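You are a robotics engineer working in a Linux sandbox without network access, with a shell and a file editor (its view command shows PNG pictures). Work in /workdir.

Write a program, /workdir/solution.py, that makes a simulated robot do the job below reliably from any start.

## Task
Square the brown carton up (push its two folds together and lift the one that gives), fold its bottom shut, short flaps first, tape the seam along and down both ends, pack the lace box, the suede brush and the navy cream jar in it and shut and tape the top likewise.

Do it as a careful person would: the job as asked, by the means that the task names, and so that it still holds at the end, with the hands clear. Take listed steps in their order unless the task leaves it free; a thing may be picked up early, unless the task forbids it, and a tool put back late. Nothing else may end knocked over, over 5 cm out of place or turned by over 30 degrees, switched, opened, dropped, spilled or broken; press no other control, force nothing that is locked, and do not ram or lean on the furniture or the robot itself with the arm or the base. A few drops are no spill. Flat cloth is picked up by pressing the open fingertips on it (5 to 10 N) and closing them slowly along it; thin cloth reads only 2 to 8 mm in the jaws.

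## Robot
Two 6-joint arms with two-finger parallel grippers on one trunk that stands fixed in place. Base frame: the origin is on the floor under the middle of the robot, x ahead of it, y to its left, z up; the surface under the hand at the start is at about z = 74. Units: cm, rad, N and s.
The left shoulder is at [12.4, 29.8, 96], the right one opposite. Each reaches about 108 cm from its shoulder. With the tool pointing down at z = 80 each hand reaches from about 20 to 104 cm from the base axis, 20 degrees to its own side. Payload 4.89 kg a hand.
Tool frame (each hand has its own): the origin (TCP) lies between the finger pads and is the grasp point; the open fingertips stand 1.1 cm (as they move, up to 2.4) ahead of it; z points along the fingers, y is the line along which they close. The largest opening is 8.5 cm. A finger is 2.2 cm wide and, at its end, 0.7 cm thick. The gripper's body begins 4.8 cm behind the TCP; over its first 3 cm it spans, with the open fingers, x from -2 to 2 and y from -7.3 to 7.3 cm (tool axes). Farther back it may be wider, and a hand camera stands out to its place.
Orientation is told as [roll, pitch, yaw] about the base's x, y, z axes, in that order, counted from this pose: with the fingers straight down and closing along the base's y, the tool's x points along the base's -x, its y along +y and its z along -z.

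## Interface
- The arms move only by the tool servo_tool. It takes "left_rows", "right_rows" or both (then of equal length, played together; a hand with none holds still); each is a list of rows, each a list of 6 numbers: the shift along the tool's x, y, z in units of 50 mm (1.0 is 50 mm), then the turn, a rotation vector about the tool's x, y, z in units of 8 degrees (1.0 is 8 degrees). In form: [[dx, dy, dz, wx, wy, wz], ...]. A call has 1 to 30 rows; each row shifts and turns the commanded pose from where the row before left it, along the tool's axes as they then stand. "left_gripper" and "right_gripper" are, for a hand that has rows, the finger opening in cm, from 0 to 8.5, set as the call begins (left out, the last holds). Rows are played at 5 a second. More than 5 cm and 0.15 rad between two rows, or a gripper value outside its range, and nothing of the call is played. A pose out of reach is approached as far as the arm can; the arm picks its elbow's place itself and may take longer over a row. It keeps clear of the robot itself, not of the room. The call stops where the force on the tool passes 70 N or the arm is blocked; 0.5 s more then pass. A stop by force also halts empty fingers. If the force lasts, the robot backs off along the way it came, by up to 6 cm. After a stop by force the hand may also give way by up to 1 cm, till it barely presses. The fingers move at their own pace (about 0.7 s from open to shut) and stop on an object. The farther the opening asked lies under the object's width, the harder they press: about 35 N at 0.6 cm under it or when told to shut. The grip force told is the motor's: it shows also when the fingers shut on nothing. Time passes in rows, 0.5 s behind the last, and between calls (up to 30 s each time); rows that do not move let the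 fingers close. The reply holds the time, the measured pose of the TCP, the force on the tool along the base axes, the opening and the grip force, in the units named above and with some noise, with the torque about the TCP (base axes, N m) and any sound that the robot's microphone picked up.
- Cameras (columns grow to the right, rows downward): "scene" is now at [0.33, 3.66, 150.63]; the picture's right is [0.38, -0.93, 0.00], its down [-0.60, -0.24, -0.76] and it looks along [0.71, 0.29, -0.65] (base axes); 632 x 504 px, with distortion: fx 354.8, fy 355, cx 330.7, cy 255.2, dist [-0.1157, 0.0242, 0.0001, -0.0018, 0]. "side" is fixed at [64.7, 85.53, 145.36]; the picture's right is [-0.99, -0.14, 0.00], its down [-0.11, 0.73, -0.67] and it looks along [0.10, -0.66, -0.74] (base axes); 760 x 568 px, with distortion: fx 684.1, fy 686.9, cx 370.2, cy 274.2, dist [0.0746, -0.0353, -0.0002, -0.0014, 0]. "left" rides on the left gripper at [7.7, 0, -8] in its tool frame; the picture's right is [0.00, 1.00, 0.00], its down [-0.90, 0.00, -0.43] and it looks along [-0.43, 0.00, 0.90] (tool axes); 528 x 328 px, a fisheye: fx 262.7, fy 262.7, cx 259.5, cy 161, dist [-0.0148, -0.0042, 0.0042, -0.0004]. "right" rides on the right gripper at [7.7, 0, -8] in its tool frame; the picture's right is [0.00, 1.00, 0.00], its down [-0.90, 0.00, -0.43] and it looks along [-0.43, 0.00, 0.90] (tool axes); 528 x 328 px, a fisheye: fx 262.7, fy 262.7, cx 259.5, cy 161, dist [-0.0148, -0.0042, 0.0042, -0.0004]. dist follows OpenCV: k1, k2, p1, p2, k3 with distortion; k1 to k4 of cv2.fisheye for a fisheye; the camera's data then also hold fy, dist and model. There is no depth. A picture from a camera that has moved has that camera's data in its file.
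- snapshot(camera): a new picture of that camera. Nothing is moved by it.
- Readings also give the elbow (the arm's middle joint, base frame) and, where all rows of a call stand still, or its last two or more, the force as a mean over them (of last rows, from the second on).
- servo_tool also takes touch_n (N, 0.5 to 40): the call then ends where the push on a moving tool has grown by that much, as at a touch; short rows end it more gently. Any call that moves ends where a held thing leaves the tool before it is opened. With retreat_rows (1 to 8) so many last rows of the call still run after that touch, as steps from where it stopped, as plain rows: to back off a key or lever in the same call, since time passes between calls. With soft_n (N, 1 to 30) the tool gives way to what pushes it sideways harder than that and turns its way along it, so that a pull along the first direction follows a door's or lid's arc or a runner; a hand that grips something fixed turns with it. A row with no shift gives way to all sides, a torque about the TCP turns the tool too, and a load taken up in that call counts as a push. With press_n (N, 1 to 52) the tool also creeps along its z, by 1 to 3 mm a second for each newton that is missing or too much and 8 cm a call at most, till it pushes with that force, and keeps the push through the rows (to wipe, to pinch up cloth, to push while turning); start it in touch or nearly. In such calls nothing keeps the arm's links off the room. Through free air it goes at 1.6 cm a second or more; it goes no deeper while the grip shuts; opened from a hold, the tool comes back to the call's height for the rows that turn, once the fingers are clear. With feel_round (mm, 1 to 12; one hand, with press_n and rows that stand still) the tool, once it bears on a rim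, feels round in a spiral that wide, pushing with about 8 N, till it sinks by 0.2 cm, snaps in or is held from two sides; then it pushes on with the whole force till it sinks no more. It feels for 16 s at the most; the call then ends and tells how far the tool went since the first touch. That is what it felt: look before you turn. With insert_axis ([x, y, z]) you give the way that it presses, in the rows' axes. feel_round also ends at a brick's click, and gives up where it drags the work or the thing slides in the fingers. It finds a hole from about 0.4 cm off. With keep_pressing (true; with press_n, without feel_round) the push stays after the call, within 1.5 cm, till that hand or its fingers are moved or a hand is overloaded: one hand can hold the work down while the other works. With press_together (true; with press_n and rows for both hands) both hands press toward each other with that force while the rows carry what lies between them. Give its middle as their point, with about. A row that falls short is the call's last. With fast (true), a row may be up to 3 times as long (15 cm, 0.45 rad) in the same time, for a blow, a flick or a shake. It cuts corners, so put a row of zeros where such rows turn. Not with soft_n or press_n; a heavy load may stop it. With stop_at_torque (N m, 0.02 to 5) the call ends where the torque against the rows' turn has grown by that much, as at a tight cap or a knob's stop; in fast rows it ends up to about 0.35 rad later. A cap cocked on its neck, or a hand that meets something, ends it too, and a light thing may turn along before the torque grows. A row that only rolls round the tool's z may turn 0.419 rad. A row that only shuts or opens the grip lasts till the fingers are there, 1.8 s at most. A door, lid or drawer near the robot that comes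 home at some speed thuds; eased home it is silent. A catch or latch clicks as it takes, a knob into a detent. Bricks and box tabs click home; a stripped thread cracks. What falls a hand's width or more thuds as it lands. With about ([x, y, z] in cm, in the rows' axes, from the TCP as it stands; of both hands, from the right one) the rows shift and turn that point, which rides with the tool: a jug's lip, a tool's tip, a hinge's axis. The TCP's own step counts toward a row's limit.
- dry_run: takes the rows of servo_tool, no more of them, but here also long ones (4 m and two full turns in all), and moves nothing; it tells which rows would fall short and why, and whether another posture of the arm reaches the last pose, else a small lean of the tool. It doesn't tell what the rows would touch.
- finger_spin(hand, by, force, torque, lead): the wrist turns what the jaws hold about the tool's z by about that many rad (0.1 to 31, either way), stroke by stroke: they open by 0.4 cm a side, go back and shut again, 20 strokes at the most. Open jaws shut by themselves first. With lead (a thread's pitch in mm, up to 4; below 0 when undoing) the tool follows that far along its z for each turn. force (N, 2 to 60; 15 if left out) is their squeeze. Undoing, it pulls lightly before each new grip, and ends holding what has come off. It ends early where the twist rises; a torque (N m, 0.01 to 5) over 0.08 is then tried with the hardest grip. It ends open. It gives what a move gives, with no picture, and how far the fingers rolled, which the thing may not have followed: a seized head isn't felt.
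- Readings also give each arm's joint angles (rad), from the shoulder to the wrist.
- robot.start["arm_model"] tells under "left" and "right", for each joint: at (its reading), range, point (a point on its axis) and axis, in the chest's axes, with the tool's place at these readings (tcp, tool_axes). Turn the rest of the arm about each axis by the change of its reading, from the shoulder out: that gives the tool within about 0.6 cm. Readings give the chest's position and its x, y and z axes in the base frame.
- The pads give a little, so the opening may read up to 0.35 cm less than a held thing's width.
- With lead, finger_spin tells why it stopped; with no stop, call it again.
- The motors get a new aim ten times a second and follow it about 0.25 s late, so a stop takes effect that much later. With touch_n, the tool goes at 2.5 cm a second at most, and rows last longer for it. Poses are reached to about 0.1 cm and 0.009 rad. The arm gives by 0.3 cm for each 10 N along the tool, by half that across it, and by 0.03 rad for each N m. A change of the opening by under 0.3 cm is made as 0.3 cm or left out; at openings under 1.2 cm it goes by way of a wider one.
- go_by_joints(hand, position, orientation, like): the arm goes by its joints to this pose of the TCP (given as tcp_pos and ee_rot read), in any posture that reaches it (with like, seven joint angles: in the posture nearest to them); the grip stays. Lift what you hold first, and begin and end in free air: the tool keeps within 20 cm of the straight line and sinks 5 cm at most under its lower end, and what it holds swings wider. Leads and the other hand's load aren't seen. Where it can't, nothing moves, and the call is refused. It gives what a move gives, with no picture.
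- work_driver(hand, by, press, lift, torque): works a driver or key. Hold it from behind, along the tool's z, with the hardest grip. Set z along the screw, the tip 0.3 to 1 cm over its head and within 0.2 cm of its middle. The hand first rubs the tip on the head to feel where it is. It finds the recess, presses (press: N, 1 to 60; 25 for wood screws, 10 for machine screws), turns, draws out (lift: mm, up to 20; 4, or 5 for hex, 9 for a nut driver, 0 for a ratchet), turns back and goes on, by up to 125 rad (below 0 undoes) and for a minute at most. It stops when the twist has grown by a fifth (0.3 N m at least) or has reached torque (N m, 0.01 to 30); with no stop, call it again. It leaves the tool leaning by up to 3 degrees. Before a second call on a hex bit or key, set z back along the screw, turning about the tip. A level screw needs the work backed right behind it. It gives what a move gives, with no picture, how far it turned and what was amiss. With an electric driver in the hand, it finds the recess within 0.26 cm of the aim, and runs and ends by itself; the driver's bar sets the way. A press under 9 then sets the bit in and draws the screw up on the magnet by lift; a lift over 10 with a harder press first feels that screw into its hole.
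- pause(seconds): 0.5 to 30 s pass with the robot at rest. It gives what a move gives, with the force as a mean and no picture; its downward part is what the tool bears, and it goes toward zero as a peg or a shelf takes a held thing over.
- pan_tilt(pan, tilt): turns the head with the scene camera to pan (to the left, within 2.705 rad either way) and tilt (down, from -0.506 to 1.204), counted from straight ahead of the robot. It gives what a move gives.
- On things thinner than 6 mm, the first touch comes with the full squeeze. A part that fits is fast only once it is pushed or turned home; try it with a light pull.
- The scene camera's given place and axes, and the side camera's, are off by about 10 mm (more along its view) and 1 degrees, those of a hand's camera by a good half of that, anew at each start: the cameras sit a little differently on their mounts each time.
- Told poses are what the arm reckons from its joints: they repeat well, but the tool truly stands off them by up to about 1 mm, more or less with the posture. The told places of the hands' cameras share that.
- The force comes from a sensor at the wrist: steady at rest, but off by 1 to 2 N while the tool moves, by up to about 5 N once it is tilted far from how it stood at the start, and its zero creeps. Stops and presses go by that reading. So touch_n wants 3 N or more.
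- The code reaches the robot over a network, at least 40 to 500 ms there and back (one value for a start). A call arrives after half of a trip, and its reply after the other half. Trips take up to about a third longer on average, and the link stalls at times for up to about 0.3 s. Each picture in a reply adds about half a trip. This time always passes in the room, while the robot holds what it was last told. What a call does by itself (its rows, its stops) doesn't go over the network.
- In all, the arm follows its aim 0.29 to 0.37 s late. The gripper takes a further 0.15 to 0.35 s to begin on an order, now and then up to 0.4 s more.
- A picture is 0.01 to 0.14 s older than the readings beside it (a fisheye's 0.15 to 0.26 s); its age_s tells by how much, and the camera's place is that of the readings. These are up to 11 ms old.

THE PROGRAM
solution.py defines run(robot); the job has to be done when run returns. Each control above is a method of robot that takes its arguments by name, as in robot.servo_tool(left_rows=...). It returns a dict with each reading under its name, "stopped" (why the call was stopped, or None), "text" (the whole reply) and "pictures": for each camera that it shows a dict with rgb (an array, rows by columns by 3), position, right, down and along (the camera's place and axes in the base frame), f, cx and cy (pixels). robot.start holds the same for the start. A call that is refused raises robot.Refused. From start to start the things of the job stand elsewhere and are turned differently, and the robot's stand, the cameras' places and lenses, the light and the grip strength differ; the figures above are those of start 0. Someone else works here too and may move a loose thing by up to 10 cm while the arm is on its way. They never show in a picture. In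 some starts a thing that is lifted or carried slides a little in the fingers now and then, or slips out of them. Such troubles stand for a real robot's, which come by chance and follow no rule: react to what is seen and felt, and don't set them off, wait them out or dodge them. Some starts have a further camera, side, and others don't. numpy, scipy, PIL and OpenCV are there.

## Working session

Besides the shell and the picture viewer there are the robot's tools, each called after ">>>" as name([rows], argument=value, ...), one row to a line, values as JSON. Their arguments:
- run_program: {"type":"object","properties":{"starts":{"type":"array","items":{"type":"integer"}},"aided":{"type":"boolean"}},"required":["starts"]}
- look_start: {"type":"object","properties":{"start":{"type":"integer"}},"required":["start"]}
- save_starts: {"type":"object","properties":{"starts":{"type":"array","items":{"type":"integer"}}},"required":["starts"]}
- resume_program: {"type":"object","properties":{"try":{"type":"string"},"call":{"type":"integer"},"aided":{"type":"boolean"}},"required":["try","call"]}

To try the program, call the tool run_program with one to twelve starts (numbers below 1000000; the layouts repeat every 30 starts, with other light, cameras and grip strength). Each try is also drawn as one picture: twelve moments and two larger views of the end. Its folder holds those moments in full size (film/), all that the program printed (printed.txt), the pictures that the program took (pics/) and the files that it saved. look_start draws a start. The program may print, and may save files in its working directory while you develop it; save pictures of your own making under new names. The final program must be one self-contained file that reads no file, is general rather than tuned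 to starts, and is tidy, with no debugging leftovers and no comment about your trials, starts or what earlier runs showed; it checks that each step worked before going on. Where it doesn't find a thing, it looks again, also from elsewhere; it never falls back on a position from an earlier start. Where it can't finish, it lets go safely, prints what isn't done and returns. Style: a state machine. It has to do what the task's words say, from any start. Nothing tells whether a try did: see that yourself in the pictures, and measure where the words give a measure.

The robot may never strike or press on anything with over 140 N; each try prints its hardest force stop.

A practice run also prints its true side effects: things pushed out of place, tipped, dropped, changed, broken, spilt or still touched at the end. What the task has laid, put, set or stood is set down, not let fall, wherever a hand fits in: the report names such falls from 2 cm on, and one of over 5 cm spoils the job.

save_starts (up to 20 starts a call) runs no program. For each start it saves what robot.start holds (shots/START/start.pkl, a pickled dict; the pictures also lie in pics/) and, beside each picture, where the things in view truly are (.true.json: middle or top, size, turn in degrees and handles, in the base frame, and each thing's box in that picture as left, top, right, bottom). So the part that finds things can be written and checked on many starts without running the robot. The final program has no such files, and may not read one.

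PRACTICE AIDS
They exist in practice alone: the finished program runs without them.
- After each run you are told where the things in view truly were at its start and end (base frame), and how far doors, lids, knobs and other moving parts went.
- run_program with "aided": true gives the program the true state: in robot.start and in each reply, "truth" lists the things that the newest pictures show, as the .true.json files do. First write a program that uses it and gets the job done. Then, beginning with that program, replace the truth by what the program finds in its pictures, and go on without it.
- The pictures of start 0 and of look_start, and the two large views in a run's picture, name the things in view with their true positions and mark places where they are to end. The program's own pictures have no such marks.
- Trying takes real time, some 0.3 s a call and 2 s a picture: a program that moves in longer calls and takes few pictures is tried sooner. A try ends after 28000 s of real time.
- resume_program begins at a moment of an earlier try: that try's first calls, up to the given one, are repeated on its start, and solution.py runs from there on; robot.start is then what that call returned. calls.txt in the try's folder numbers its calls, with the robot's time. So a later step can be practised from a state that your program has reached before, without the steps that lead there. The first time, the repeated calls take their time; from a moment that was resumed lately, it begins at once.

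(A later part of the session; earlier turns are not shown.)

```bash
cd /workdir && (python3 mock.py all > tmp/mock_all.txt 2>&1 &) ; cat src/c_vision.py src/d_things.py
```

```text
# ---------------------------------------------------------------- vision

# Each tint is log(R/G) and log(B/G) under white light, and how far off that direction a colour may lie.
TINTS = {'brown': (0.19, -0.27, 0.13), 'green': (-0.36, -0.2, 0.17), 'navy': (-0.15, 0.34, 0.2),
         'blue': (-0.22, 0.32, 0.2), 'red': (0.8, -0.06, 0.25), 'orange': (0.42, -0.52, 0.25)}
# Ways in which a small thing stands out from what it lies on, as weights of log(R/G), log(B/G) and log(G).
CONTRASTS = {'browner': (2.2, -2.2, 0), 'bluer': (0, 3, 0), 'purpler': (10, 7, 0), 'lighter': (0, 0, 1.8)}


def round_kernel(size):
    return cv2.getStructuringElement(cv2.MORPH_ELLIPSE, (size, size))


class View:
    """A picture of a hand's camera, as maps of how much each pixel is of a tint."""

    def __init__(self, picture, hand, tool, opening):
        self.hand, self.tool = hand, tool
        self.told = np.array(picture['position'], float)
        u, _, vt = np.linalg.svd(np.column_stack([picture['right'], picture['down'], picture['along']]))
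        self.position, self.axes = self.told, u @ vt
        self.told_axes = self.axes
        self.focal, self.middle = vec(picture['f'], picture['fy']), vec(picture['cx'], picture['cy'])
        self.lens = np.array(picture['dist'][:4], float)
        rgb = cv2.GaussianBlur(np.asarray(picture['rgb'], np.float32), (0, 0), 0.7)
        self.seen = self.free_of_fingers(rgb.shape[:2], opening)
        red, green, blue = np.log(rgb + 4).transpose(2, 0, 1)
        colour = np.dstack([red - green, blue - green])
        plain = (self.seen > 0) & (rgb.min(-1) > 40) & (rgb.max(-1) < 250)
        grey = np.zeros(2)
        for tolerance in (0.2, 0.12, 0.08):
            near = plain & (np.linalg.norm(colour - grey, axis=-1) < tolerance)
            grey = np.median(colour[near], axis=0) if near.sum() > 500 else grey
        self.colour, self.light = (colour - grey).astype(np.float32), green
        self.maps = {}

    def free_of_fingers(self, shape, opening):
        rows, columns = np.indices(shape)
        seen = (np.hypot(columns - self.middle[0], rows - self.middle[1]) < 255).astype(np.uint8)
        balls = hand_balls(opening)
        for side in (1, -1):
            finger = balls[(balls[:, 1] * side > 0) & (balls[:, 2] > -7.5)]
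            rim = np.vstack([finger[:, :3] + (finger[:, 3:] + 0.45) * d for d in (EX, -EX, EY, -EY, EZ)])
            pixels = self.project(self.tool[0] + rim @ self.tool[1].T)
            cv2.fillConvexPoly(seen, cv2.convexHull(pixels[pixels[:, 0] > -900].astype(np.int32)), 0)
        return seen.astype(np.float32)

    def mounted(self, mount):
        """Corrects the told place of the camera by a shift and a turn in its own axes."""
        self.position = self.told + self.told_axes @ mount[:3]
        self.axes = self.told_axes @ cv2.Rodrigues(np.radians(mount[3:]))[0]
        return self

    def project(self, points):
        local = (points - self.position) @ self.axes
        radius = np.hypot(local[..., 0], local[..., 1]) + 1e-9
        angle = np.arctan2(radius, local[..., 2])
        bent = angle * np.polyval(np.r_[self.lens[::-1], 1], angle * angle)
        pixels = local[..., :2] * (bent / radius)[..., None] * self.focal + self.middle
        return np.where(angle[..., None] < 1.5, pixels, -1000).astype(np.float32)

    def tinted(self, tint):
        *colour, spread = TINTS[tint]
        strength = self.colour @ (colour / np.dot(colour, colour))
        off = np.linalg.norm(self.colour - strength[..., None] * colour, axis=-1)
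        like = np.clip(strength, 0, 1) * np.exp(-(off / spread / np.maximum(strength, 1)) ** 4)
        if tint == 'navy':  # the area within the light ring that is printed on the jar's blue lid
            lines = np.clip((cv2.morphologyEx(self.light, cv2.MORPH_TOPHAT, round_kernel(11)) - 0.06) / 0.14, 0, 1)
            lines *= cv2.morphologyEx(like, cv2.MORPH_CLOSE, round_kernel(11)) ** 2
            return cv2.morphologyEx(lines, cv2.MORPH_CLOSE, round_kernel(23))
        if tint == 'orange':  # stronger than brown card
            return like * np.clip((strength - 0.7) / 0.25, 0, 1)
        return like

    def standing_out(self, contrast):
        size = int(6 * self.focal[0] / (self.position[2] - TABLE - 3)) | 1
        level = cv2.GaussianBlur(np.dstack([self.colour, self.light]) @ np.float32(CONTRASTS[contrast]), (0, 0), 1.2)
        level = cv2.morphologyEx(level, cv2.MORPH_CLOSE, round_kernel(size // 8 | 1))
        return np.minimum(cv2.morphologyEx(level, cv2.MORPH_TOPHAT, np.ones((size, size), np.uint8)), 1.6)

    def likeness(self, tint):
        if tint not in self.maps:
            self.maps[tint] = (self.tinted if tint in TINTS else self.standing_out)(tint).astype(np.float32)
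        return self.maps[tint]

    def sample(self, image, points):
        """An image's values at points of the room, and whether each is in sight."""
        pixels = self.project(points).reshape(-1, 2)
        values = map_coordinates(image, pixels.T[::-1], order=1)
        seen = map_coordinates(self.seen, pixels.T[::-1], order=0) > 0
        return values.reshape(points.shape[:-1]), seen.reshape(points.shape[:-1])


# Points round an upright prism of one tint, with their outward normals; it reaches from `low` to `high`.
# An edge within `tolerance` supports a fit; at least the share `in_sight` of the points is expected to show.
Outline = namedtuple('Outline', 'tint points normals low high tolerance in_sight', defaults=[0.35, 0.0])
Fit = namedtuple('Fit', 'x y yaw support')


def oblong(tint, length, width, low, high, centre=(0, 0)):
    points, normals = [], []
    for normal, half, span in (((1, 0), length / 2, width), ((0, 1), width / 2, length)):
        offsets = np.linspace(-0.5, 0.5, int(np.clip(span / 1.2, 4, 16))) * (span - min(0.4 * span, 1.6))
        for sign, offset in itertools.product((1, -1), offsets):
            normals.append(sign * vec(*normal))
            points.append(centre + normals[-1] * half + offset * vec(*normal[::-1]))
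    return Outline(tint, np.array(points), np.array(normals), low, high)


def disc(tint, radius, low, high, centre=(0, 0), angles=range(0, 360, 18)):
    normals = np.array([(cos(angle), sin(angle)) for angle in angles])
    return Outline(tint, centre + radius * normals, normals, low, high)


def silhouette(outline, places, view):
    """The points and normals of an outline as the view sees it, for each of the places (x, y, yaw)."""
    c, s = np.cos(np.radians(places[:, 2:])), np.sin(np.radians(places[:, 2:]))

    def turned(v):
        return np.stack([c * v[:, 0] - s * v[:, 1], s * v[:, 0] + c * v[:, 1], 0 * c * v[:, 0]], axis=-1)

    points, normals = turned(outline.points) + (places * (1, 1, 0))[:, None], turned(outline.normals)
    facing = ((view.position - points) * normals).sum(-1) > 0
    points[..., 2] = TABLE + np.where(facing, outline.low, outline.high)
    return points, normals


def search(views, shape, area, yaws, step, taken):
    """The few places within an area at which the outlines of a shape best match the views."""
    first = shape[0]
    grid = np.array([area.at(x, y, np.mean(first.high)) for x in np.arange(-area.length / 2, area.length / 2, step)
                     for y in np.arange(-area.width / 2, area.width / 2, step)])
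    votes = [view.sample(cv2.blur(view.likeness(first.tint), (9, 9)), grid) for view in views]
    likely = sum(like * seen for like, seen in votes) > 0.2 * sum(seen for _, seen in votes)
    for block in taken:
        likely &= block._replace(height=50).distance(grid) > 1
    places = np.array([(*(point - rot(EZ, yaw) @ np.r_[first.points.mean(0), 0])[:2], yaw)
                       for yaw in yaws for point in grid[likely]]).reshape(-1, 3)
    score, count = np.zeros(len(places)), np.zeros(len(places))
    for view, outline in itertools.product(views, shape):
        points, normals = silhouette(outline, places, view)
        inner, seen = view.sample(view.likeness(outline.tint), points - 0.8 * step * normals)
        outer, also = view.sample(view.likeness(outline.tint), points + 0.8 * step * normals)
        score += ((inner - outer) * seen * also).sum(1)
        count += (0.3 + 0.7 * seen * also).sum(1)
    best = []
    for place in places[np.argsort(-score / count)[:300]]:
        if len(best) < 3 and all(np.hypot(*(place - other)[:2]) > 2.5 * step for other in best):
            best.append(place)
    return best


def edges(view, outline, place, window):
    """Looks across an outline for the tint's edge. Gives the rays to it and which points are seen and found."""
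    (points,), (normals,) = silhouette(outline, place[None], view)
    offsets = np.arange(-window - 0.4, window + 0.41, 0.05)
    profile, seen = view.sample(view.likeness(outline.tint), points[:, None] + offsets[:, None] * normals[:, None])
    kernel = np.r_[np.linspace(0.5, 1.5, 8), 0, np.linspace(-1.5, -0.5, 8)] / 8
    drop = np.lib.stride_tricks.sliding_window_view(profile, 17, axis=1) @ kernel
    peak = (drop * np.exp(-0.3 * (offsets[8:-8] / window) ** 2)).argmax(1)
    seen = seen.all(1)
    found = seen & (drop[np.arange(len(peak)), peak] > 0.3) & (peak > 0) & (peak < drop.shape[1] - 1)
    return (points + offsets[8 + peak, None] * normals - view.position) @ view.axes, seen, found


def refine(views, shape, place, windows=(0.9, 0.6, 0.5), mount=None):
    """Fits a shape to the edges near a place. Given a mount, it is fitted too, in place."""
    pairs = list(itertools.product(views, shape))
    for window in windows:
        measured = [edges(view, outline, place, window) for view, outline in pairs]

        def misses(values):
            parts = []
            for (view, outline), (rays, _, found) in zip(pairs, measured):
                if mount is not None:
                    view.mounted(values[3:])
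                (points,), (normals,) = silhouette(outline, values[None, :3], view)
                rays = rays @ view.axes.T
                hits = view.position + rays * (points[:, 2:] - view.position[2]) / rays[:, 2:]
                parts.append(((hits - points) * normals).sum(1)[found])
            return np.concatenate(parts)

        def cost(values):
            miss = misses(values)
            return np.r_[np.sign(miss) * 0.2 * np.sqrt(np.log1p((miss / 0.2) ** 2)),
                         (values[:3] - place) * (0.02, 0.02, 0.002), values[3:] * 0.4]

        values = least_squares(cost, place if mount is None else np.r_[place, mount]).x
        place = values[:3]
        if mount is not None:
            mount[:] = values[3:]
        good = np.abs(misses(values)) < shape[0].tolerance
    normals = np.vstack([outline.normals[found] for (_, outline), (_, _, found) in zip(pairs, measured)])[good]
    held = np.linalg.eigvalsh(normals.T @ normals)[0] >= 3
    expected = sum(max(seen.sum(), shape[0].in_sight * len(seen)) for _, seen, _ in measured)
    return Fit(*place, held * good.sum() / max(expected, 12))


def locate(views, shape, area, yaws, step=0.7, taken=()):
    """The best fit of a shape within an area, but for the blocks that other things take up."""
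    windows = (1.3 * step, max(0.7 * step, 0.6), 0.5)
    fits = [refine(views, shape, place, windows) for place in search(views, shape, area, yaws, step, taken)]
    return max(fits, key=lambda fit: fit.support, default=Fit(area.x, area.y, 0.0, 0.0))


def slide(before, now, tint, points):
    """How a held thing has turned and shifted in the jaws between two views, from points on it in the tool's axes."""
    def motion(values):
        return vec(values[0], 0, values[1]), rot(EY, values[2])

    values = np.zeros(3)
    for blur in (12, 5, 1.5):
        first, second = (cv2.GaussianBlur(view.likeness(tint), (0, 0), blur) for view in (before, now))
        wanted, seen = before.sample(first, before.tool[0] + points @ before.tool[1].T)

        def misses(values):
            shift, turn = motion(values)
            like, also = now.sample(second, now.tool[0] + (points @ turn.T + shift) @ now.tool[1].T)
            return np.r_[((like - wanted) * also)[seen], values * (5, 5, 0.02)]

        values = least_squares(lambda v: misses(v - 10), values + 10, diff_step=2e-3, x_scale=(1, 1, 5)).x - 10
    return motion(values)


def table_edge(views):
    """The x of the table's front edge: the line at table height that is an edge of plain colours in all views."""
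    xs, ys = np.arange(48, 78, 0.1), np.arange(-35, 48, 0.5)
    points = np.stack(np.broadcast_arrays(xs[:, None], ys, TABLE), axis=-1)
    votes = np.zeros(len(xs) - 6)
    for view in views:
        light, seen = view.sample(view.light, points)
        tinted, _ = view.sample(np.linalg.norm(view.colour, axis=-1), points)
        plain = cv2.erode((seen & (tinted < 0.2)).astype(np.uint8), np.ones((13, 1)))[3:-3]
        step = cv2.blur((light[6:] - light[:-6]) * plain, (15, 1))
        votes += np.minimum(np.abs(step), 0.12).sum(1) / (plain.sum(1) + 20)
    votes -= cv2.blur(votes[:, None], (1, 41))[:, 0]
    return xs[3 + votes.argmax()], votes.max() / votes.std()


def mat_edge(views, edge):
    """The y of the blue mat's left edge."""
    ys = np.arange(-25, 25, 0.5)
    points = np.stack(np.broadcast_arrays(edge + np.arange(6, 38)[:, None], ys, TABLE), axis=-1)
    samples = [view.sample(view.likeness('blue'), points) for view in views]
    blue = sum((like * seen).sum(0) for like, seen in samples) / (sum(seen.sum(0) for _, seen in samples) + 1)
    return ys[blue > 0.45].max(initial=ys[0])


# ---------------------------------------------------------------- the things of the job

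# The carton's extent in x, y and z in each stance, and the x and z of the middle of its walls.
STANCES = {'flat': (27.2, 40.9, 1.4, 0.0, 0.7),
           'squared': (27.2, 24.6, 17.6, 0.0, 8.8),
           'bottom open': (17.6, 24.6, 27.2, 0.0, 13.6),
           'bottom half shut': (17.6, 24.6, 27.2, 0.0, 13.6),
           'bottom shut': (17.6, 24.6, 18.9, 0.0, 13.6),
           'on its side': (18.9, 24.6, 17.6, 4.15, 8.8),
           'top open': (17.6, 24.6, 18.9, 0.0, 5.3),
           'top half shut': (17.6, 24.6, 18.9, 0.0, 5.3),
           'top shut': (17.6, 24.6, 10.6, 0.0, 5.3)}
HALF_WALL, FLAP = 5.1, 8.5


def carton_shape(stance):
    length, width, height = STANCES[stance][:3]
    outline = oblong('brown', length, width, 0.0, height)
    if stance == 'flat':
        y = outline.points[:, 1]
        return [outline._replace(low=np.interp(y, [-20.5, -3.5], [0.6, 0]), high=np.interp(y, [3.5, 20.5], [1.4, 0.8]))]
    if 'half shut' in stance:  # only the long flaps stand up
        return [outline._replace(high=height - FLAP * np.abs(outline.normals[:, 1]), tolerance=0.8)]
    return [outline._replace(tolerance=0.5 if 'shut' in stance else 1.0)]


def walls(carton):
    return [Block(*carton.at(x, y)[:2], carton.yaw, length, width, carton.height) for side in (1, -1)
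            for x, y, length, width in ((8.7 * side, 0, 0.4, 24.6), (0, 12.2 * side, 17.6, 0.4))]


def lying_jar(contrast):
    outline = oblong(contrast, 4.8, 4.2, 0.0, 4.8)
    curved = np.abs(outline.normals[:, 0]) > 0
    return outline._replace(low=np.where(curved, 2.4, 0.5), high=np.where(curved, 2.4, 4.3))


# `lies` are the ways in which an item may lie and be seen; the first is the usual one on the table.
# `slot` is its place in the carton: clear of the short flaps' swing, with room for the hand over it.
# There the hand is turned by `spin` and tilted by `tilt` about the line along which it closes.
Item = namedtuple('Item', 'lies slot spin tilt')
Lie = namedtuple('Lie', 'size shape yaws least_support', defaults=[range(0, 180, 12), 0.55])
BOX = [Lie((8.5, width, height), [oblong('green', 8.5, width, 0.0, height)], least_support=least)
       for width, height, least in ((4.2, 2.6, 0.55), (2.6, 4.2, 0.7))]
BRUSH = [Lie((10.0, 3.6, 4.0), [oblong(tint, 10.1, 3.7, low, 3.8)], least_support=least)
         for tint, low, least in (('brown', 1.5, 0.55), ('browner', 0.5, 0.65), ('lighter', 2.0, 0.52))]
JAR = [Lie((4.8, 4.8, 4.2), [disc('navy', 2.05, 4.2, 4.2)], [0]),
       *(Lie((4.8, 4.5, 4.8), [lying_jar(contrast)], least_support=0.72) for contrast in ('bluer', 'purpler')),
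       *(Lie((4.8, 4.8, 4.2), [disc(contrast, 2.4, 0.3, 4.2)], [0], 0.72) for contrast in ('bluer', 'purpler'))]
ITEMS = {'lace box': Item(BOX, (2.3, 3.65), 0, 0), 'suede brush': Item(BRUSH, (2.3, -2.6), 0, 0),
         'navy cream jar': Item(JAR, (-5.15, 1.6), 162, -22)}


def earlier_items(name):
    return list(ITEMS)[:list(ITEMS).index(name)]


# The tape gun as it lies, in its own axes: x from handle to nose, z up from the table.
GUN = 'tape gun'
GUN_SHAPE = [oblong('red', 12.4, 2.2, 1.3, 4.5, (-9.15, -1.8)), disc('red', 3.6, 5.3, 5.3, (3.8, 1.0))]
GUN_LIE = Lie((30.7, 12.5, 5.8), GUN_SHAPE, range(-60, 61, 6))
# After a fall it may rest on other things, and lie right side up, lie overturned or stand on its edge.
_, OVERTURNED, ON_EDGE = FALLEN_GUN = [
    Lie(size, [part._replace(tolerance=0.6, in_sight=0.9) for part in shape], range(0, 360, 8), 0.64) for size, shape in (
        (GUN_LIE.size, [*GUN_SHAPE, disc('orange', 5.25, 0.5, 5.3, (3.8, 1.0), range(0, 360, 24))]),
        (GUN_LIE.size, [oblong('red', 10.3, 2.2, 1.3, 4.5, (-10.2, 1.8)),
                        disc('orange', 5.25, 0.5, 5.3, (3.8, -1.0), range(-160, -19, 10))]),
        ((30.0, 5.8, 11.0), [oblong('red', 11.5, 3.2, 3.0, 5.0, (-8.7, 0)), oblong('orange', 10.5, 4.8, 4.0, 8.0, (3.5, 0))]))]
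GUN_GRIP, GUN_ROLLER, GUN_NOSE = vec(-8.5, -1.8, 2.9), vec(14.15, -5.05, 2.9), 15.3
GUN_TOOL = rot(EY, -45) @ DOWN @ rot(EZ, 180)
GUN_BALLS = np.array([(x, -1.8, 2.9, 2.0) for x in (-13.5, -10, -6.5, -3)] + [(14, -4.5, 2.9, 2.8), (11, -2.5, 2.9, 2.8)]
                     + [(3.8 + 3 * cos(a), 1 + 3 * sin(a), 2.9, 2.8) for a in range(0, 360, 60)])
GUN_MARKS = np.array([(x, y, 4.4) for x in np.arange(-4.8, -1.8, 0.06) for y in np.arange(-2.2, -1.35, 0.1)]
                     + [(3.8 + r * cos(a), 1 + r * sin(a), 5.3) for r in np.arange(2.4, 4.7, 0.15) for a in range(60, 301, 4)])


def in_hand(points):
    """Points of the gun in the axes of the tool that holds it."""
    return (points[:, :3] - GUN_GRIP) @ GUN_TOOL


def gun_blocks(gun):
    return [Block(*gun.at(-9.35, -1.8)[:2], gun.yaw, 12.0, 2.2, 4.6), Block(*gun.at(6, 0)[:2], gun.yaw, 18.7, 12.5, 5.8)]


CLOTH = 2


def surroundings(edge, mat):
    """Blocks to keep out of, laid out from the table's front edge and the mat's left edge."""
    card, shoe_stand = region(edge + 43, 160, -90, mat + 56, 32), region(edge + 39, 160, -90, mat - 3, 22)
    cloth, kit = region(edge + 12, edge + 35, -90, mat - 4.5, 4.5), region(edge, 160, -90, mat - 36, 14)
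    wall, door_handle = region(-50, 160, mat + 95, 150, 150), region(edge - 12, edge + 3, mat + 89, 150, 33)
    return [card, shoe_stand, cloth, kit, wall, door_handle]


def work_place(edge, mat):
    """Where the carton stands to be worked on: at the table's edge, in reach of both arms and off the wall."""
    x = edge + 10.5
    return vec(x, min(mat + 34, 32, math.sqrt(97.5 ** 2 - (x - SHOULDER[0]) ** 2) - SHOULDER[1]))


# ---------------------------------------------------------------- poses of the hands

def fingertip(point, axes):
    """Shut fingers whose lowest edge is at the point."""
    return point - axes @ vec(-1.1 * np.clip(8 * axes[2, 0], -1, 1), 0, ahead(0)), axes


def two_fingers(hand, point, tilt, turn=np.eye(3)):
    """Open fingers side by side, camera outward, that touch an end of the carton at the point."""
    axes = turn @ rot(EX, -SIDE[hand] * tilt) @ rot(EZ, -SIDE[hand] * 90) @ DOWN
    return point - axes @ vec(-1.1, 0, ahead(6)), axes


def one_jaw(point, roll):
    """The right hand, wide open and rolled, with the tip of its lower finger at the point."""
    axes = rot(EX, roll) @ DOWN
    return point - axes @ vec(0, -4.25, ahead(8.5)), axes


def on_corner(hinge, angle, roll, pitch, squeeze=0.4):
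    """The right hand, wide open, with a finger on each of the two walls that meet at the rising fold."""
    wall, normal = vec(0, -cos(angle), sin(angle)), vec(0, -sin(angle), -cos(angle))
    axes = rot(EX, roll) @ rot(EY, -pitch) @ DOWN
    lower, upper = (axes @ vec(1.1, y, ahead(8.5)) for y in (-4.25, 4.25))
    fold = hinge + 17 * wall
    place = np.linalg.solve([normal, EZ, EX], [normal @ (fold - lower) + 0.35, fold[2] + 0.35 - upper[2], fold[0] - lower[0]])
    return place - squeeze * wall, axes


def on_flap(hinge, inward, angle, radius, axes):
    """Shut fingers on the outer face of a flap that is folded in by the angle."""
    along, normal = EZ * cos(angle) + inward * sin(angle), EZ * sin(angle) - inward * cos(angle)
    off = 0.2 + 1.1 * abs(normal @ axes[:, 0]) + 0.7 * abs(normal @ axes[:, 1])
    return hinge + radius * along + off * normal - ahead(0) * axes[:, 2], axes


def pointing(azimuth, dip):
    """Tool axes that point toward the azimuth and down by the dip, with the camera on top."""
    return rot(EZ, azimuth) @ rot(EY, dip - 90) @ rot(EZ, 180) @ DOWN


def on_item(block, spin, tilt, base):
    """The pose that holds an item which lies on something as thick as the base."""
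    axes = rot(EZ, block.yaw + spin) @ rot(EY, tilt) @ DOWN
    low = ahead(block.width) * cos(tilt) + 1.1 * abs(sin(tilt))
    return block.at(z=base + np.clip(1.3, block.height - 3.5, block.height - 2.1) + low), axes


def on_handle(gun, side, spin, tilt=45, along=-8.5, angle=0):
    """The pose that holds the gun's handle, raised by the angle about the nose; side is -1 if it is overturned.

    The gun pivots between the fingers till its handle bears on the palm: at the usual tilt and place, at once.
    """
    grip = rot(EY, angle) @ vec(along - GUN_NOSE, 0, 2.9) + (GUN_NOSE, -1.8 * side, 0)
    return gun.at(*grip), rot(EZ, gun.yaw) @ rot(EY, -tilt) @ rot(EZ, spin) @ DOWN
```

```bash
cd /workdir && sed -n 1,470p src/e_job.py
```

```text
# ---------------------------------------------------------------- the job

PARKED = {'left': (vec(46, 52, 106), DOWN), 'right': (vec(46, -32, 106), DOWN)}
HOLDING = pointing(20, 25) @ rot(EZ, 10)
FOLDING = rot(EY, -15) @ rot(EX, -35) @ rot(EZ, -90) @ DOWN


class Job:
    """What is known of the bench, and one method for each state; each returns the next state."""

    def __init__(self, robot):
        self.rig = Rig(robot, self.obstacles)
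        self.mounts = {hand: np.zeros(6) for hand in SIDE}
        self.furniture = [region(48, 140, -80, 90, 14), region(93, 140, -80, 90, 32), region(-50, 140, 84, 120, 120)]
        self.edge = self.station = self.carton = self.stance = self.view = self.latest = None
        self.things, self.lies, self.fallen = {}, {}, set()
        self.gun_home = self.gun_view = self.gun_slide = None
        self.holding_flaps, self.taped, self.unloaded = False, False, None
        self.end = 'bottom'
        self.packed, self.settled = set(), set()
        self.done = set()
        self.visits = Counter()

    # ------------------------------------------------------------ what is where

    def obstacles(self, *without):
        blocks = self.furniture + ([] if self.carton is None or 'carton' in without else [self.carton])
        without += tuple(hold.name for hold in self.rig.held.values() if hold)
        for name, block in self.things.items():
            if name not in without:
                blocks = blocks + (gun_blocks(block) if name == GUN else [block])
        return blocks

    def inside(self, block):
        return self.stance == 'top open' and self.carton.distance(block.at(z=5)) < 0

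    def base(self, block):
        """How thick the card is that an item lies on."""
        return 0.6 if self.inside(block) else 1.2 * (self.stance == 'flat' and block.gap(self.carton) < -0.5)

    def headroom(self, block):
        """How far a hand has to rise from an item before it can travel."""
        return 21 if self.inside(block) else 5.5 + 2 * (block.height > 5)

    def around(self, name):
        """What a hand has to keep clear of at a thing."""
        if name == GUN:  # it may have fallen on the cloth
            return [other for other in self.obstacles(GUN) if other is not self.furniture[CLOTH]]
        if self.inside(self.things[name]):
            return self.obstacles('carton', name) + walls(self.carton)
        return self.obstacles(name)

    def set_carton(self, stance, x, y, yaw=0.0):
        self.stance, self.carton = stance, Block(x, y, yaw, *STANCES[stance][:3])

    def picture(self, hand):
        self.latest = self.rig.picture(hand).mounted(self.mounts[hand])
        return self.latest

    def look(self, hand, target, distance, bearing=0, slant=0, spins=range(0, 360, 30)):
        """A picture of the target from as near the wished direction as the arm safely gets."""
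        rig = self.rig
        wish = rot(rot(EZ, bearing) @ EY, slant) @ EZ
        ways = [(0, 0)] + list(itertools.product((10, 20, 30, 42, 55), range(0, 360, 30)))
        options = [(viewpoint(target, distance, lean, toward, spin), rot(rot(EZ, toward) @ EY, lean) @ EZ)
                   for lean, toward in ways for spin in spins]
        q = joints(hand, [pose for pose, _ in options], 1.0)
        effort = np.linalg.norm((q - joints(hand, [rig.aim[hand]], None)) * (1, 1, 1, 1, 1, 0.4), axis=1)
        cost = effort + 5 * np.array([np.linalg.norm(direction - wish) for _, direction in options])
        for index in np.argsort(np.nan_to_num(cost, nan=1e3))[:np.isfinite(cost).sum()]:
            pose, direction = options[index]
            sight = target + np.linspace(3, distance, 12)[:, None] * direction
            hidden = self.carton is not None and self.carton.distance(target) > 1 > self.carton.distance(sight).min()
            if not hidden and q[index, 3] < 0.5 and rig.clearance(hand, q[index, None], hand_balls(8.5))[0] > 3:
                rig.travel(hand, pose, 8.5)
                return self.picture(hand)
        raise Trouble(f'the {hand} camera has no view of {target.round()}')

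    def sight_carton(self, *stances):
        """Looks for the carton in one of the stances and notes where it is."""
        last = self.carton
        for bearing, slant, distance in ((180, 0, 28), (150, 25, 30), (210, 25, 36)):
            distance += 8 * (stances[0] == 'flat')
            view = self.look('left', last.at(z=STANCES[stances[0]][2]), distance, bearing, slant,
                             last.yaw + vec(-20, 0, 20, 160, 200))
            area, yaws = last._replace(length=26, width=26), last.yaw + np.arange(-36, 37, 6)
            fits = {stance: locate([view], carton_shape(stance), area, yaws, 1.4) for stance in stances}
            stance, fit = max(fits.items(), key=lambda pair: pair[1].support)
            unmoved = stance == self.stance and math.dist(fit[:2], last[:2]) < 1 and abs(fit.yaw - last.yaw) < 4
            if fit.support > (0.4 if unmoved and slant else 0.6):  # bent flaps spoil a part of the outline
                self.set_carton(stance, *fit[:3])
                self.view = view
                return self.carton
        raise Trouble(f'the carton is not seen {stances[0]}')

    def recognise(self, name, views, area):
        """Notes where a thing is, and how it lies, if the views show it within the area."""
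        lies, taken = [GUN_LIE] if name == GUN else ITEMS[name].lies[:1], []
        if name in ITEMS and (name in self.fallen or area is self.carton):
            lies, taken = ITEMS[name].lies, [self.things[other] for other in earlier_items(name)]
        elif name in self.fallen:
            lies = FALLEN_GUN
        fits = [(locate(views, lie.shape, area, lie.yaws, taken=taken), lie) for lie in lies]
        fit, lie = max(fits, key=lambda pair: pair[0].support - pair[1].least_support)
        if fit.support > lie.least_support:
            self.things[name], self.lies[name] = Block(*fit[:3], *lie.size), lie
        return bool(fit.support > lie.least_support)

    def bench(self, name):
        """The part of the table where a thing may lie."""
        if name == GUN:
            return region(self.edge - 10, self.edge + 52, -45 if name in self.fallen else 35, 90)
        return region(self.edge, self.edge + 44, -25, 60)

    def find(self, name):
        """Looks closely at a thing: where it was last, then from other sides, then all over the table."""
        def look_into_carton(bearing, slant):
            view = self.look('left', self.carton.at(z=self.carton.height), 21, bearing, slant / 2.5)
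            return self.recognise(name, [view], self.carton)

        def look_at(target, *way):
            hand = 'right' if target[1] < -8 and not self.holding_flaps else 'left'
            if not self.holding_flaps:
                self.park(OTHER[hand])
            return self.look(hand, target, *way)

        def seen_closely(bearing, slant, again=True):
            last = self.things[name]
            if self.inside(last):
                return look_into_carton(bearing, slant)
            target = last.at(-4 * (name == GUN), 0, last.height)
            distance, size = (32, 50) if name == GUN else (25, 28)
            view = look_at(target, distance, bearing, slant)
            if not self.recognise(name, [view], Block(*target[:2], 0, size, size, 0)):
                return False
            now = self.things[name]
            centred = math.dist(target[:2], now.at(-4 * (name == GUN))[:2]) < 4
            return centred or not again or seen_closely(180, 0, False)

        if name in self.things and any(seen_closely(*way) for way in ((180, 0), (120, 25), (240, 25))):
            return self.things[name]
        if name in ITEMS and self.stance == 'top open' and look_into_carton(180, 0):
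            return self.things[name]
        for x, y in ((12, 0), (30, 5), (30, 35), (15, 58), (35, 65), (20, -22)):
            view = look_at(vec(self.edge + x, y, TABLE), 36)
            if self.recognise(name, [view], self.bench(name)) and seen_closely(180, 0):
                return self.things[name]
        raise Trouble(f'the {name} is not found')

    def park(self, hand):
        if np.linalg.norm(self.rig.pose(hand)[0] - PARKED[hand][0]) > 3:
            self.rig.travel(hand, PARKED[hand], 8.5)

    # ------------------------------------------------------------ finding everything

    def survey(self):
        """Finds the bench and the things on it, and the true places of the cameras from the flat carton."""
        stops = {'left': (((76, 34), 42, 20, 180, 0), ((80, 52), 38, 10, 180, -90),
                          ((80, 22), 38, 8, 180, -165), ((84, 10), 34, 15, 170, 100)),
                 'right': (((78, 16), 40, 25, 215, 20), ((78, 16), 38, 15, 230, -120), ((78, 20), 38, 20, 240, 110))}
        views, fits, again = {}, {}, self.visits['survey'] - 1
        for hand in ('right', 'left'):
            self.park(OTHER[hand])
            views[hand] = []
            for target, distance, slant, bearing, spin in stops[hand]:
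                self.rig.travel(hand, viewpoint(vec(*target, TABLE), distance + 2 * again, slant + 4 * again, bearing, spin))
                views[hand].append(self.rig.picture(hand))
            shape = carton_shape('flat')
            rough = locate(views[hand], shape, region(58, 102, 8, 50), range(-45, 46, 5), 1.6)
            self.mounts[hand] = np.zeros(6)
            fits[hand] = refine(views[hand], shape, np.array(rough[:3]), (2, 1.2, 0.7, 0.5), self.mounts[hand])
            if fits[hand].support < 0.65:
                raise Trouble(f'the {hand} camera does not show the flat carton')
        self.edge, contrast = table_edge(views['left'] + views['right'])
        if contrast < 2.5:
            raise Trouble('the edge of the table is not seen')
        mat = mat_edge(views['left'] + views['right'], self.edge)
        self.furniture = surroundings(self.edge, mat)
        self.set_carton('flat', *fits['left'][:3])
        for name in (*ITEMS, GUN):
            if not self.recognise(name, views['left'], self.bench(name)):
                self.find(name)
        self.station = work_place(self.edge, mat)
        return 'align'

    # ------------------------------------------------------------ making room

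    def way_to_berth(self, flat):
        """The steps that take the flat carton square to the table's edge, where both arms reach its folds."""
        x, gun = self.edge + 4.5, gun_blocks(self.things[GUN])

        def way_to(y):
            return [flat._replace(x=flat.x + (x - flat.x) * k, y=flat.y + (y - flat.y) * k, yaw=flat.yaw * (1 - k))
                    for k in np.linspace(0.125, 1, 8)]

        def room(way, blocks):
            """The gap to the blocks at the end of a way, less by what the way comes nearer to them."""
            gaps = np.minimum([[step.gap(block) for block in blocks] for step in (flat, *way)], 1)
            return gaps[-1].min() + (gaps.min(0) - gaps[[0, -1]].min(0)).min()

        def merit(y):
            way, fingers = way_to(y), region(x - 4, x + 4, y + 20, y + 23.5)
            return (room(way, [self.things[name] for name in ITEMS]) + 3 * min(room(way, gun), *map(fingers.gap, gun))
                    - 0.05 * abs(y - self.station[1] - 3))

        return way_to(max(np.arange(20, 42, 0.5), key=merit))

    def align(self):
        """Draws the flat carton to its berth under the fingertips of both hands."""
        rig = self.rig
        flat = self.sight_carton('flat')
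        way = self.way_to_berth(flat)
        goal = way[-1]
        if abs(goal.x - flat.x) < 1.5 and abs(goal.y - flat.y) < 2.5 and abs(flat.yaw) < 3:
            return 'gather'
        for name, block in self.things.items():
            if name in ITEMS and min(step.gap(block) for step in way) < min(0.3, flat.gap(block) - 0.2):
                self.find(name)
                if not (self.relocate(name, way) or self.pull(name, way)):
                    raise Trouble(f'there is no way to move the {name} out of the way')
                self.park('right')
                return 'align'
        touch = {'left': ((-1.5, 12, 1.1), rot(EY, -10) @ DOWN), 'right': ((-1.5, -13, 1.3), rot(EZ, 40) @ rot(EY, -30) @ DOWN)}

        def tips(block, height):
            return {hand: shifted(fingertip(block.at(*at), axes), 0, 0, height) for hand, (at, axes) in touch.items()}

        for hand, pose in tips(flat, 6).items():
            rig.travel(hand, pose, 0)
        rig.move(**tips(flat, 0.5), rest=3)
        for hand in SIDE:
            rig.press(hand, -EZ, 6, 1.6, rig.force(hand))
        depth = {hand: rig.aim[hand][0][2] - pose[0][2] for hand, pose in tips(flat, 0).items()}
        lag = 0.6 * unit(goal.at() - flat.at() + 1e-3)
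        rig.move(**{hand: shifted(pose, *lag[:2], depth[hand]) for hand, pose in tips(goal, 0).items()}, step=1.2, rest=2)
        self.carton = goal
        rig.move(**tips(goal, 7))
        self.park('right')
        return 'align'

    def way_in(self, block, pose):
        """The poses that lead to an item: along the fingers or, into the carton, straight down."""
        if self.inside(block):
            return [shifted(pose, 0, 0, up) for up in (self.headroom(block), 15, 11, 8, 5, 2.5, 0)]
        return [backed(pose, back) for back in (7, 3, 0)]

    def grasps(self, block, hands, tilts, blocks, margin=0.0, wrist=0.0):
        """The ways to take or leave an item that are in reach and clear of the blocks, best first."""
        options, found = list(itertools.product(range(0, 360, 15 if block.length < 5 else 180), tilts)), []
        poses = [on_item(block, spin, tilt, self.base(block)) for spin, tilt in options]
        ways = [self.way_in(block, pose) + [shifted(pose, 0, 0, 5.5)] for pose in poses]
        for hand, play in itertools.product(hands, (2.8, 1.4, 0.9)[:2 + self.inside(block)]):
            gaps, heights = (self.rig.clearances(hand, ways, block.width + play, solids, 0.5 + margin)
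                             for solids in (blocks, [TABLETOP]))
            for index in np.flatnonzero(np.minimum(gaps - margin / 2, heights) > 0.2):
                grasp = Grasp(hand, *options[index], block.width + play)
                twist = abs(joints(hand, [poses[index]])[0, 5] - wrist)
                askew = abs(wrap(grasp.spin, 90)) / 15 * (block.length > block.width)
                room = min(play, 2 * gaps[index]) + min(gaps[index], 2)
                if askew < play:
                    found.append((abs(grasp.tilt) / 20 + 0.3 * twist + askew + 0.5 * (hand == 'right') - room, grasp))
        return [grasp for _, grasp in sorted(found)]

    def packing_grasps(self, name, block, margin=0.0):
        """The ways to take an item when its turn comes, with the open carton standing by."""
        carton = Block(*self.station, 0.0, *STANCES['top open'][:3]) if self.stance == 'flat' else self.carton
        blocks = self.obstacles('carton', name, *earlier_items(name)) + [carton._replace(length=19.5, width=26.5)]
        blocks = self.around(name) if self.inside(block) else blocks
        return self.grasps(block, ['left'], [ITEMS[name].tilt], blocks, margin, math.radians(ITEMS[name].spin))

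    def well_placed(self, name, block, margin=0.0):
        """Whether an item is out of the way of the work on the carton and can be taken for packing."""
        x, y = self.station
        zones = [region(x - 30, x + 11.5, y - 19.5, y + 25)]
        if self.stance == 'flat':
            zones += [region(x - 30, self.carton.x + 7.5, min(self.carton.y - 26.5, y - 22), y), self.carton]
        return all(block.gap(zone) > margin for zone in zones) and bool(self.packing_grasps(name, block, margin))

    def relocate(self, name, reserved=()):
        """Carries an item to a free place beside or behind the carton. Tells whether there is a way."""
        block, blocks = self.things[name], self.obstacles(name) + list(reserved)
        ways = {}
        for grasp in self.grasps(block, SIDE, range(-55, 36, 5), self.around(name)):
            ways.setdefault((grasp.hand, grasp.tilt), grasp)
        yaws = range(0, 180 if block.length > block.width else 1, 30)
        spots = [block._replace(x=x, y=y, yaw=yaw) for x in self.edge + np.arange(7, 37, 1.5) for y in range(-10, 50, 2)
                 for yaw in yaws if ways and math.dist((x, y), SHOULDER[:2]) < 94]
        spots.sort(key=lambda spot: math.dist(spot[:2], block[:2]) + math.dist(spot[:2], SHOULDER[:2]))
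        for for_good, spot in itertools.product((True, False)[:1 + bool(reserved)], spots):
            if (all(spot.gap(other) > (3.2 if other.height < 5 else 2) for other in blocks)
                    and (not for_good or self.well_placed(name, spot, 0.8))):
                for grasp in ways.values():
                    for there in self.grasps(spot, [grasp.hand], [grasp.tilt], blocks):
                        self.packed.discard(name)
                        self.pick(name, grasp)
                        self.put(there.hand, on_item(spot, there.spin, there.tilt, 0), there.opening)
                        self.things[name] = spot
                        return True
        return False

    def pull_ends(self, name, blocks):
        """The places that a thing can be slid to, those where it can be taken first."""
        block = self.things[name]
        goal = (self.gun_home if name == GUN else self.slot(name) if self.inside(block) else SHOULDER)[:2]
        ends = []
        for length, bearing in itertools.product((10, 6, 3, 1.5), range(0, 360, 20)):
            trail = [block._replace(x=block.x + k * length * cos(bearing), y=block.y + k * length * sin(bearing))
                     for k in (0.3, 0.55, 0.8, 1)]
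            end = trail[-1]
            if end.x > self.edge + 5 and all(part.gap(other) > min(0.3, block.gap(other) - 0.1)
                                             for part in trail for other in blocks):
                stuck = name == GUN or not self.grasps(end, ['left'], range(-30, 31, 10), blocks, 0.6)
                off = math.dist(end[:2], goal)
                if not stuck or off < math.dist(block[:2], goal) - 1.5:
                    ends.append((stuck, off, end))
        return [end for _, _, end in sorted(ends)]

    def pull(self, name, reserved=()):
        """Slides a thing under the shut fingers toward a place where it can be taken. Tells whether there is a way."""
        rig, block = self.rig, self.things[name]
        blocks, spare = self.around(name), (block.length - block.width) / 2
        outward = math.degrees(math.atan2(block.y - SHOULDER[1], block.x - SHOULDER[0]))
        starts = [fingertip(block.at(along, 0, self.base(block) + block.height),
                            pointing(outward + swerve, dip) @ rot(EZ, spin))
                  for along in ((3,) if name == GUN else (0, spare, -spare))
                  for swerve in sorted(range(-150, 181, 30), key=abs)
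                  for dip in (60, 70, 80, 50, 40, 32, 22) for spin in (0, 14, -14, 90, -90, 180)]
        rises = np.linspace(0, self.headroom(block) - 2, 7)
        gaps = rig.clearances('left', [[shifted(start, 0, 0, up) for up in rises] for start in starts], 0, blocks, 0.4)
        starts = [start for start, gap in zip(starts, gaps) if gap > 0.4]
        ends = self.pull_ends(name, blocks) if starts else []
        for end in [end for end in ends if all(end.gap(other) > 0.5 for other in reserved)]:
            shift = end.at() - block.at()
            ways = [[shifted(start, *shift / 2)] + [shifted(start, *shift[:2], up) for up in rises] for start in starts]
            for index in np.flatnonzero(rig.clearances('left', ways, 0, blocks + [TABLETOP], 0.4) > 0.4):
                start = starts[index]
                self.park('right')
                rig.travel('left', shifted(start, 0, 0, rises[-1]), 0)
                zero = rig.feel('left')
                rig.move(left=shifted(start, 0, 0, -1.5), step=0.5, touch_n=4)
                rig.feel('left')
                rig.press('left', -EZ, 9 if name == GUN else 4.5, 1.5, zero)
                rig.move(left=shifted(rig.aim['left'], *shift), step=0.8, rest=2)
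                self.things[name] = end
                rig.move(left=ways[index][-1], step=2)
                rig.grip('left', 8.5)
                return True
        return False

    def gather(self):
        """Moves the items that lie in the way, or too far off to be packed past the standing carton."""
        misplaced = [name for name in ITEMS if not self.well_placed(name, self.things[name])]
        if not misplaced:
            return 'square'
        for action, name in itertools.product((self.relocate, self.pull), sorted(misplaced, key=lambda name: self.things[name].x)):
            if self.well_placed(name, self.find(name)) or action(name):
                self.park('right')
                self.find(name)
                return 'gather'
        raise Trouble(f'there is no way to move the {misplaced[0]}')

    # ------------------------------------------------------------ taking and putting

    def pick(self, name, grasp):
        """Takes an item and lifts it clear."""
        rig, hand, block = self.rig, grasp.hand, self.things[name]
        self.park(OTHER[hand])
        pose, headroom = on_item(block, grasp.spin, grasp.tilt, self.base(block)), self.headroom(block)
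        rig.travel(hand, self.way_in(block, pose)[0], grasp.opening)
        if refine([self.picture(hand)], self.lies[name].shape, np.array(block[:3]), (0.8,)).support < 0.4:
            raise Trouble(f'the {name} is no longer where it was')
        blocked = rig.move(**{hand: pose}, step=0.5, touch_n=10)
        if blocked:  # perhaps by a neighbour, which narrower fingers pass
            rig.move(**{hand: backed(rig.aim[hand], 2)})
            rig.grip(hand, block.width + 0.9)
            blocked = rig.move(**{hand: pose}, step=0.5, touch_n=10)
        if blocked:
            pose = shifted(rig.aim[hand], 0, 0, 0.5)
            if name not in self.fallen:  # one that has fallen may lie on top of something
                raise Trouble(f'the fingers meet something beside the {name}')
            rig.move(**{hand: pose})
        rig.grip(hand, min(block.width, block.height) - 1.2)
        if min(abs(rig.opening(hand) - size) for size in (block.width, block.height)) > 0.75:
            rig.grip(hand, grasp.opening)
            raise Trouble(f'the {name} is not in the fingers')
        self.note_hold(name, hand, pose, grasp.opening, headroom)
        rig.move(**{hand: shifted(pose, 0, 0, headroom)}, step=1.5)

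    def note_hold(self, name, hand, pose, opening, headroom):
        block = self.things[name]
        if name == GUN:
            balls = GUN_BALLS * (1, self.gun_side(), 1, 1)
        else:
            balls = [(x * (block.length - block.width) / 2, 0, self.base(block) + block.height / 2,
                      max(block.width, block.height) / 2 + 0.2) for x in (-1, 0, 1)]
        balls = np.array([(*(block.at(*middle) - pose[0]) @ pose[1], radius) for *middle, radius in balls])
        self.rig.held[hand] = Hold(name, self.rig.opening(hand), balls, pose, opening, headroom)

    def put(self, hand, pose, opening, headroom=5.5, slack=1.6):
        """Lowers a held thing till it stands, lets go and draws the hand back."""
        rig = self.rig
        rig.travel(hand, shifted(pose, 0, 0, headroom))
        rig.move(**{hand: shifted(pose, 0, 0, -1.5)}, step=0.5, touch_n=5)
        if rig.pose(hand)[0][2] > pose[0][2] + slack:
            raise Trouble(f'the {rig.held[hand].name} meets something on its way down')
        rig.held[hand] = None
        rig.grip(hand, opening)
        rig.move(**{hand: shifted(pose, 0, 0, headroom)}, step=2)

    def put_back(self, hand):
        _, _, _, pose, opening, headroom = self.rig.held[hand]
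        if pose is None:  # the gun, held for taping
            self.rig.travel(hand, shifted(self.on_gun(self.gun_home, vec(0, 0, 0)), 0, 0, 7))
            self.watch_gun()
            pose, self.things[GUN] = self.on_gun(self.gun_home, vec(0, 0, 0)), self.gun_home
        self.put(hand, pose, opening, headroom, math.inf)

    # ------------------------------------------------------------ squaring and turning the carton

    def square(self):
        """Pushes the two folds together, lifts the one that gives and bends the walls past upright."""
        rig = self.rig
        flat = self.sight_carton(*dict.fromkeys((self.stance, 'flat')))
        if self.stance == 'squared':
            self.done.add('square the carton up')
            return 'stand'
        if abs(flat.x - self.edge - 4.5) > 2 or abs(flat.yaw) > 4:
            return 'align'
        stop, fold = flat.at(0, 20.45, 0.15), flat.at(0, -20.45, 0.9)
        rig.travel('left', two_fingers('left', stop + (0, 0.7, 7), 0), 6)
        rig.travel('right', one_jaw(fold + (0, -0.9, 7), 25), 8.5)
        if rig.move(left=two_fingers('left', stop + (0, 0.7, 1.5), 0), right=one_jaw(fold + (0, -0.9, 1.5), 25), touch_n=12):
            raise Trouble('a hand meets something beside the folds', 'gather')
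        rig.move(left=two_fingers('left', stop + (0, 0.7, 0), 0), right=one_jaw(fold + (0, -0.9, 0), 25), step=0.5, rest=3)
        zero = rig.force('right')
        rig.move(left=two_fingers('left', stop - (0, 0.3, 0), 0), right=one_jaw(fold + (0, 0.7, 0), 25), step=0.5, rest=3)
        if (zero - rig.force('right'))[1] < 3:
            raise Trouble('the folds are not between the fingers')
        slide = stop[1] - 12 - self.station[1]

        def raised(angle):
            part = float(np.clip((angle - 30) / 50, 0, 1))
            shift = vec(0, -slide * part, 0)
            return (two_fingers('left', stop + shift + (0, -0.3, 1.1 * part), 34 * part),
                    one_jaw(fold + shift + (0, 16.9 - 16.2 * cos(angle), 15.3 * sin(angle)), 25 + angle / 4.5))

        def bent(angle, deeper=0.0):
            hinge = vec(flat.x, self.station[1] - 12, TABLE + 0.3)
            return shifted(on_corner(hinge, angle, 90 - angle / 2, min(30, angle / 2 - 32)), 0, 0, -deeper)

        left, right = map(list, zip(*map(raised, range(5, 101, 5))))
        self.set_carton('squared', flat.x, self.station[1])
        rig.move(left=left, right=right + [bent(102)], step=1, turn=4, rest=3)
        with suppress(Trouble):  # walls that give way under the hand only bend further, as they are meant to
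            rig.press('right', -EZ, 16, 1.4, zero)
        deeper = (bent(102)[0] - rig.aim['right'][0])[2]
        rig.move(left=[shifted(rig.aim['left'], 0, 3, 1.5), shifted(rig.aim['left'], -6, 16, 20)])
        rig.move(right=[bent(angle, deeper * (127 - angle) / 25) for angle in (108, 114, 119, 124)], step=1.5)
        rig.move(right=[bent(angle) for angle in range(127, 151, 4)], step=0.4, touch_n=15)
        rig.move(right=[bent(angle) for angle in range(132, 91, -5)], step=1.5)
        rig.move(right=[shifted(rig.aim['right'], 0, -2, 1.5), shifted(rig.aim['right'], -3, -10, 6)], step=1.5)
        return 'square'

    def tip(self, after, x):
        """Takes the carton by its ends between both hands and turns its near side up."""
        rig, carton = self.rig, self.carton
        start, end = carton.at(STANCES[self.stance][3], 0, STANCES[self.stance][4]), vec(x, self.station[1], TABLE + STANCES[after][4])
        offset = vec(0, 0, 0) if self.stance == 'bottom shut' else vec(-0.5, 0, 1.0)
```

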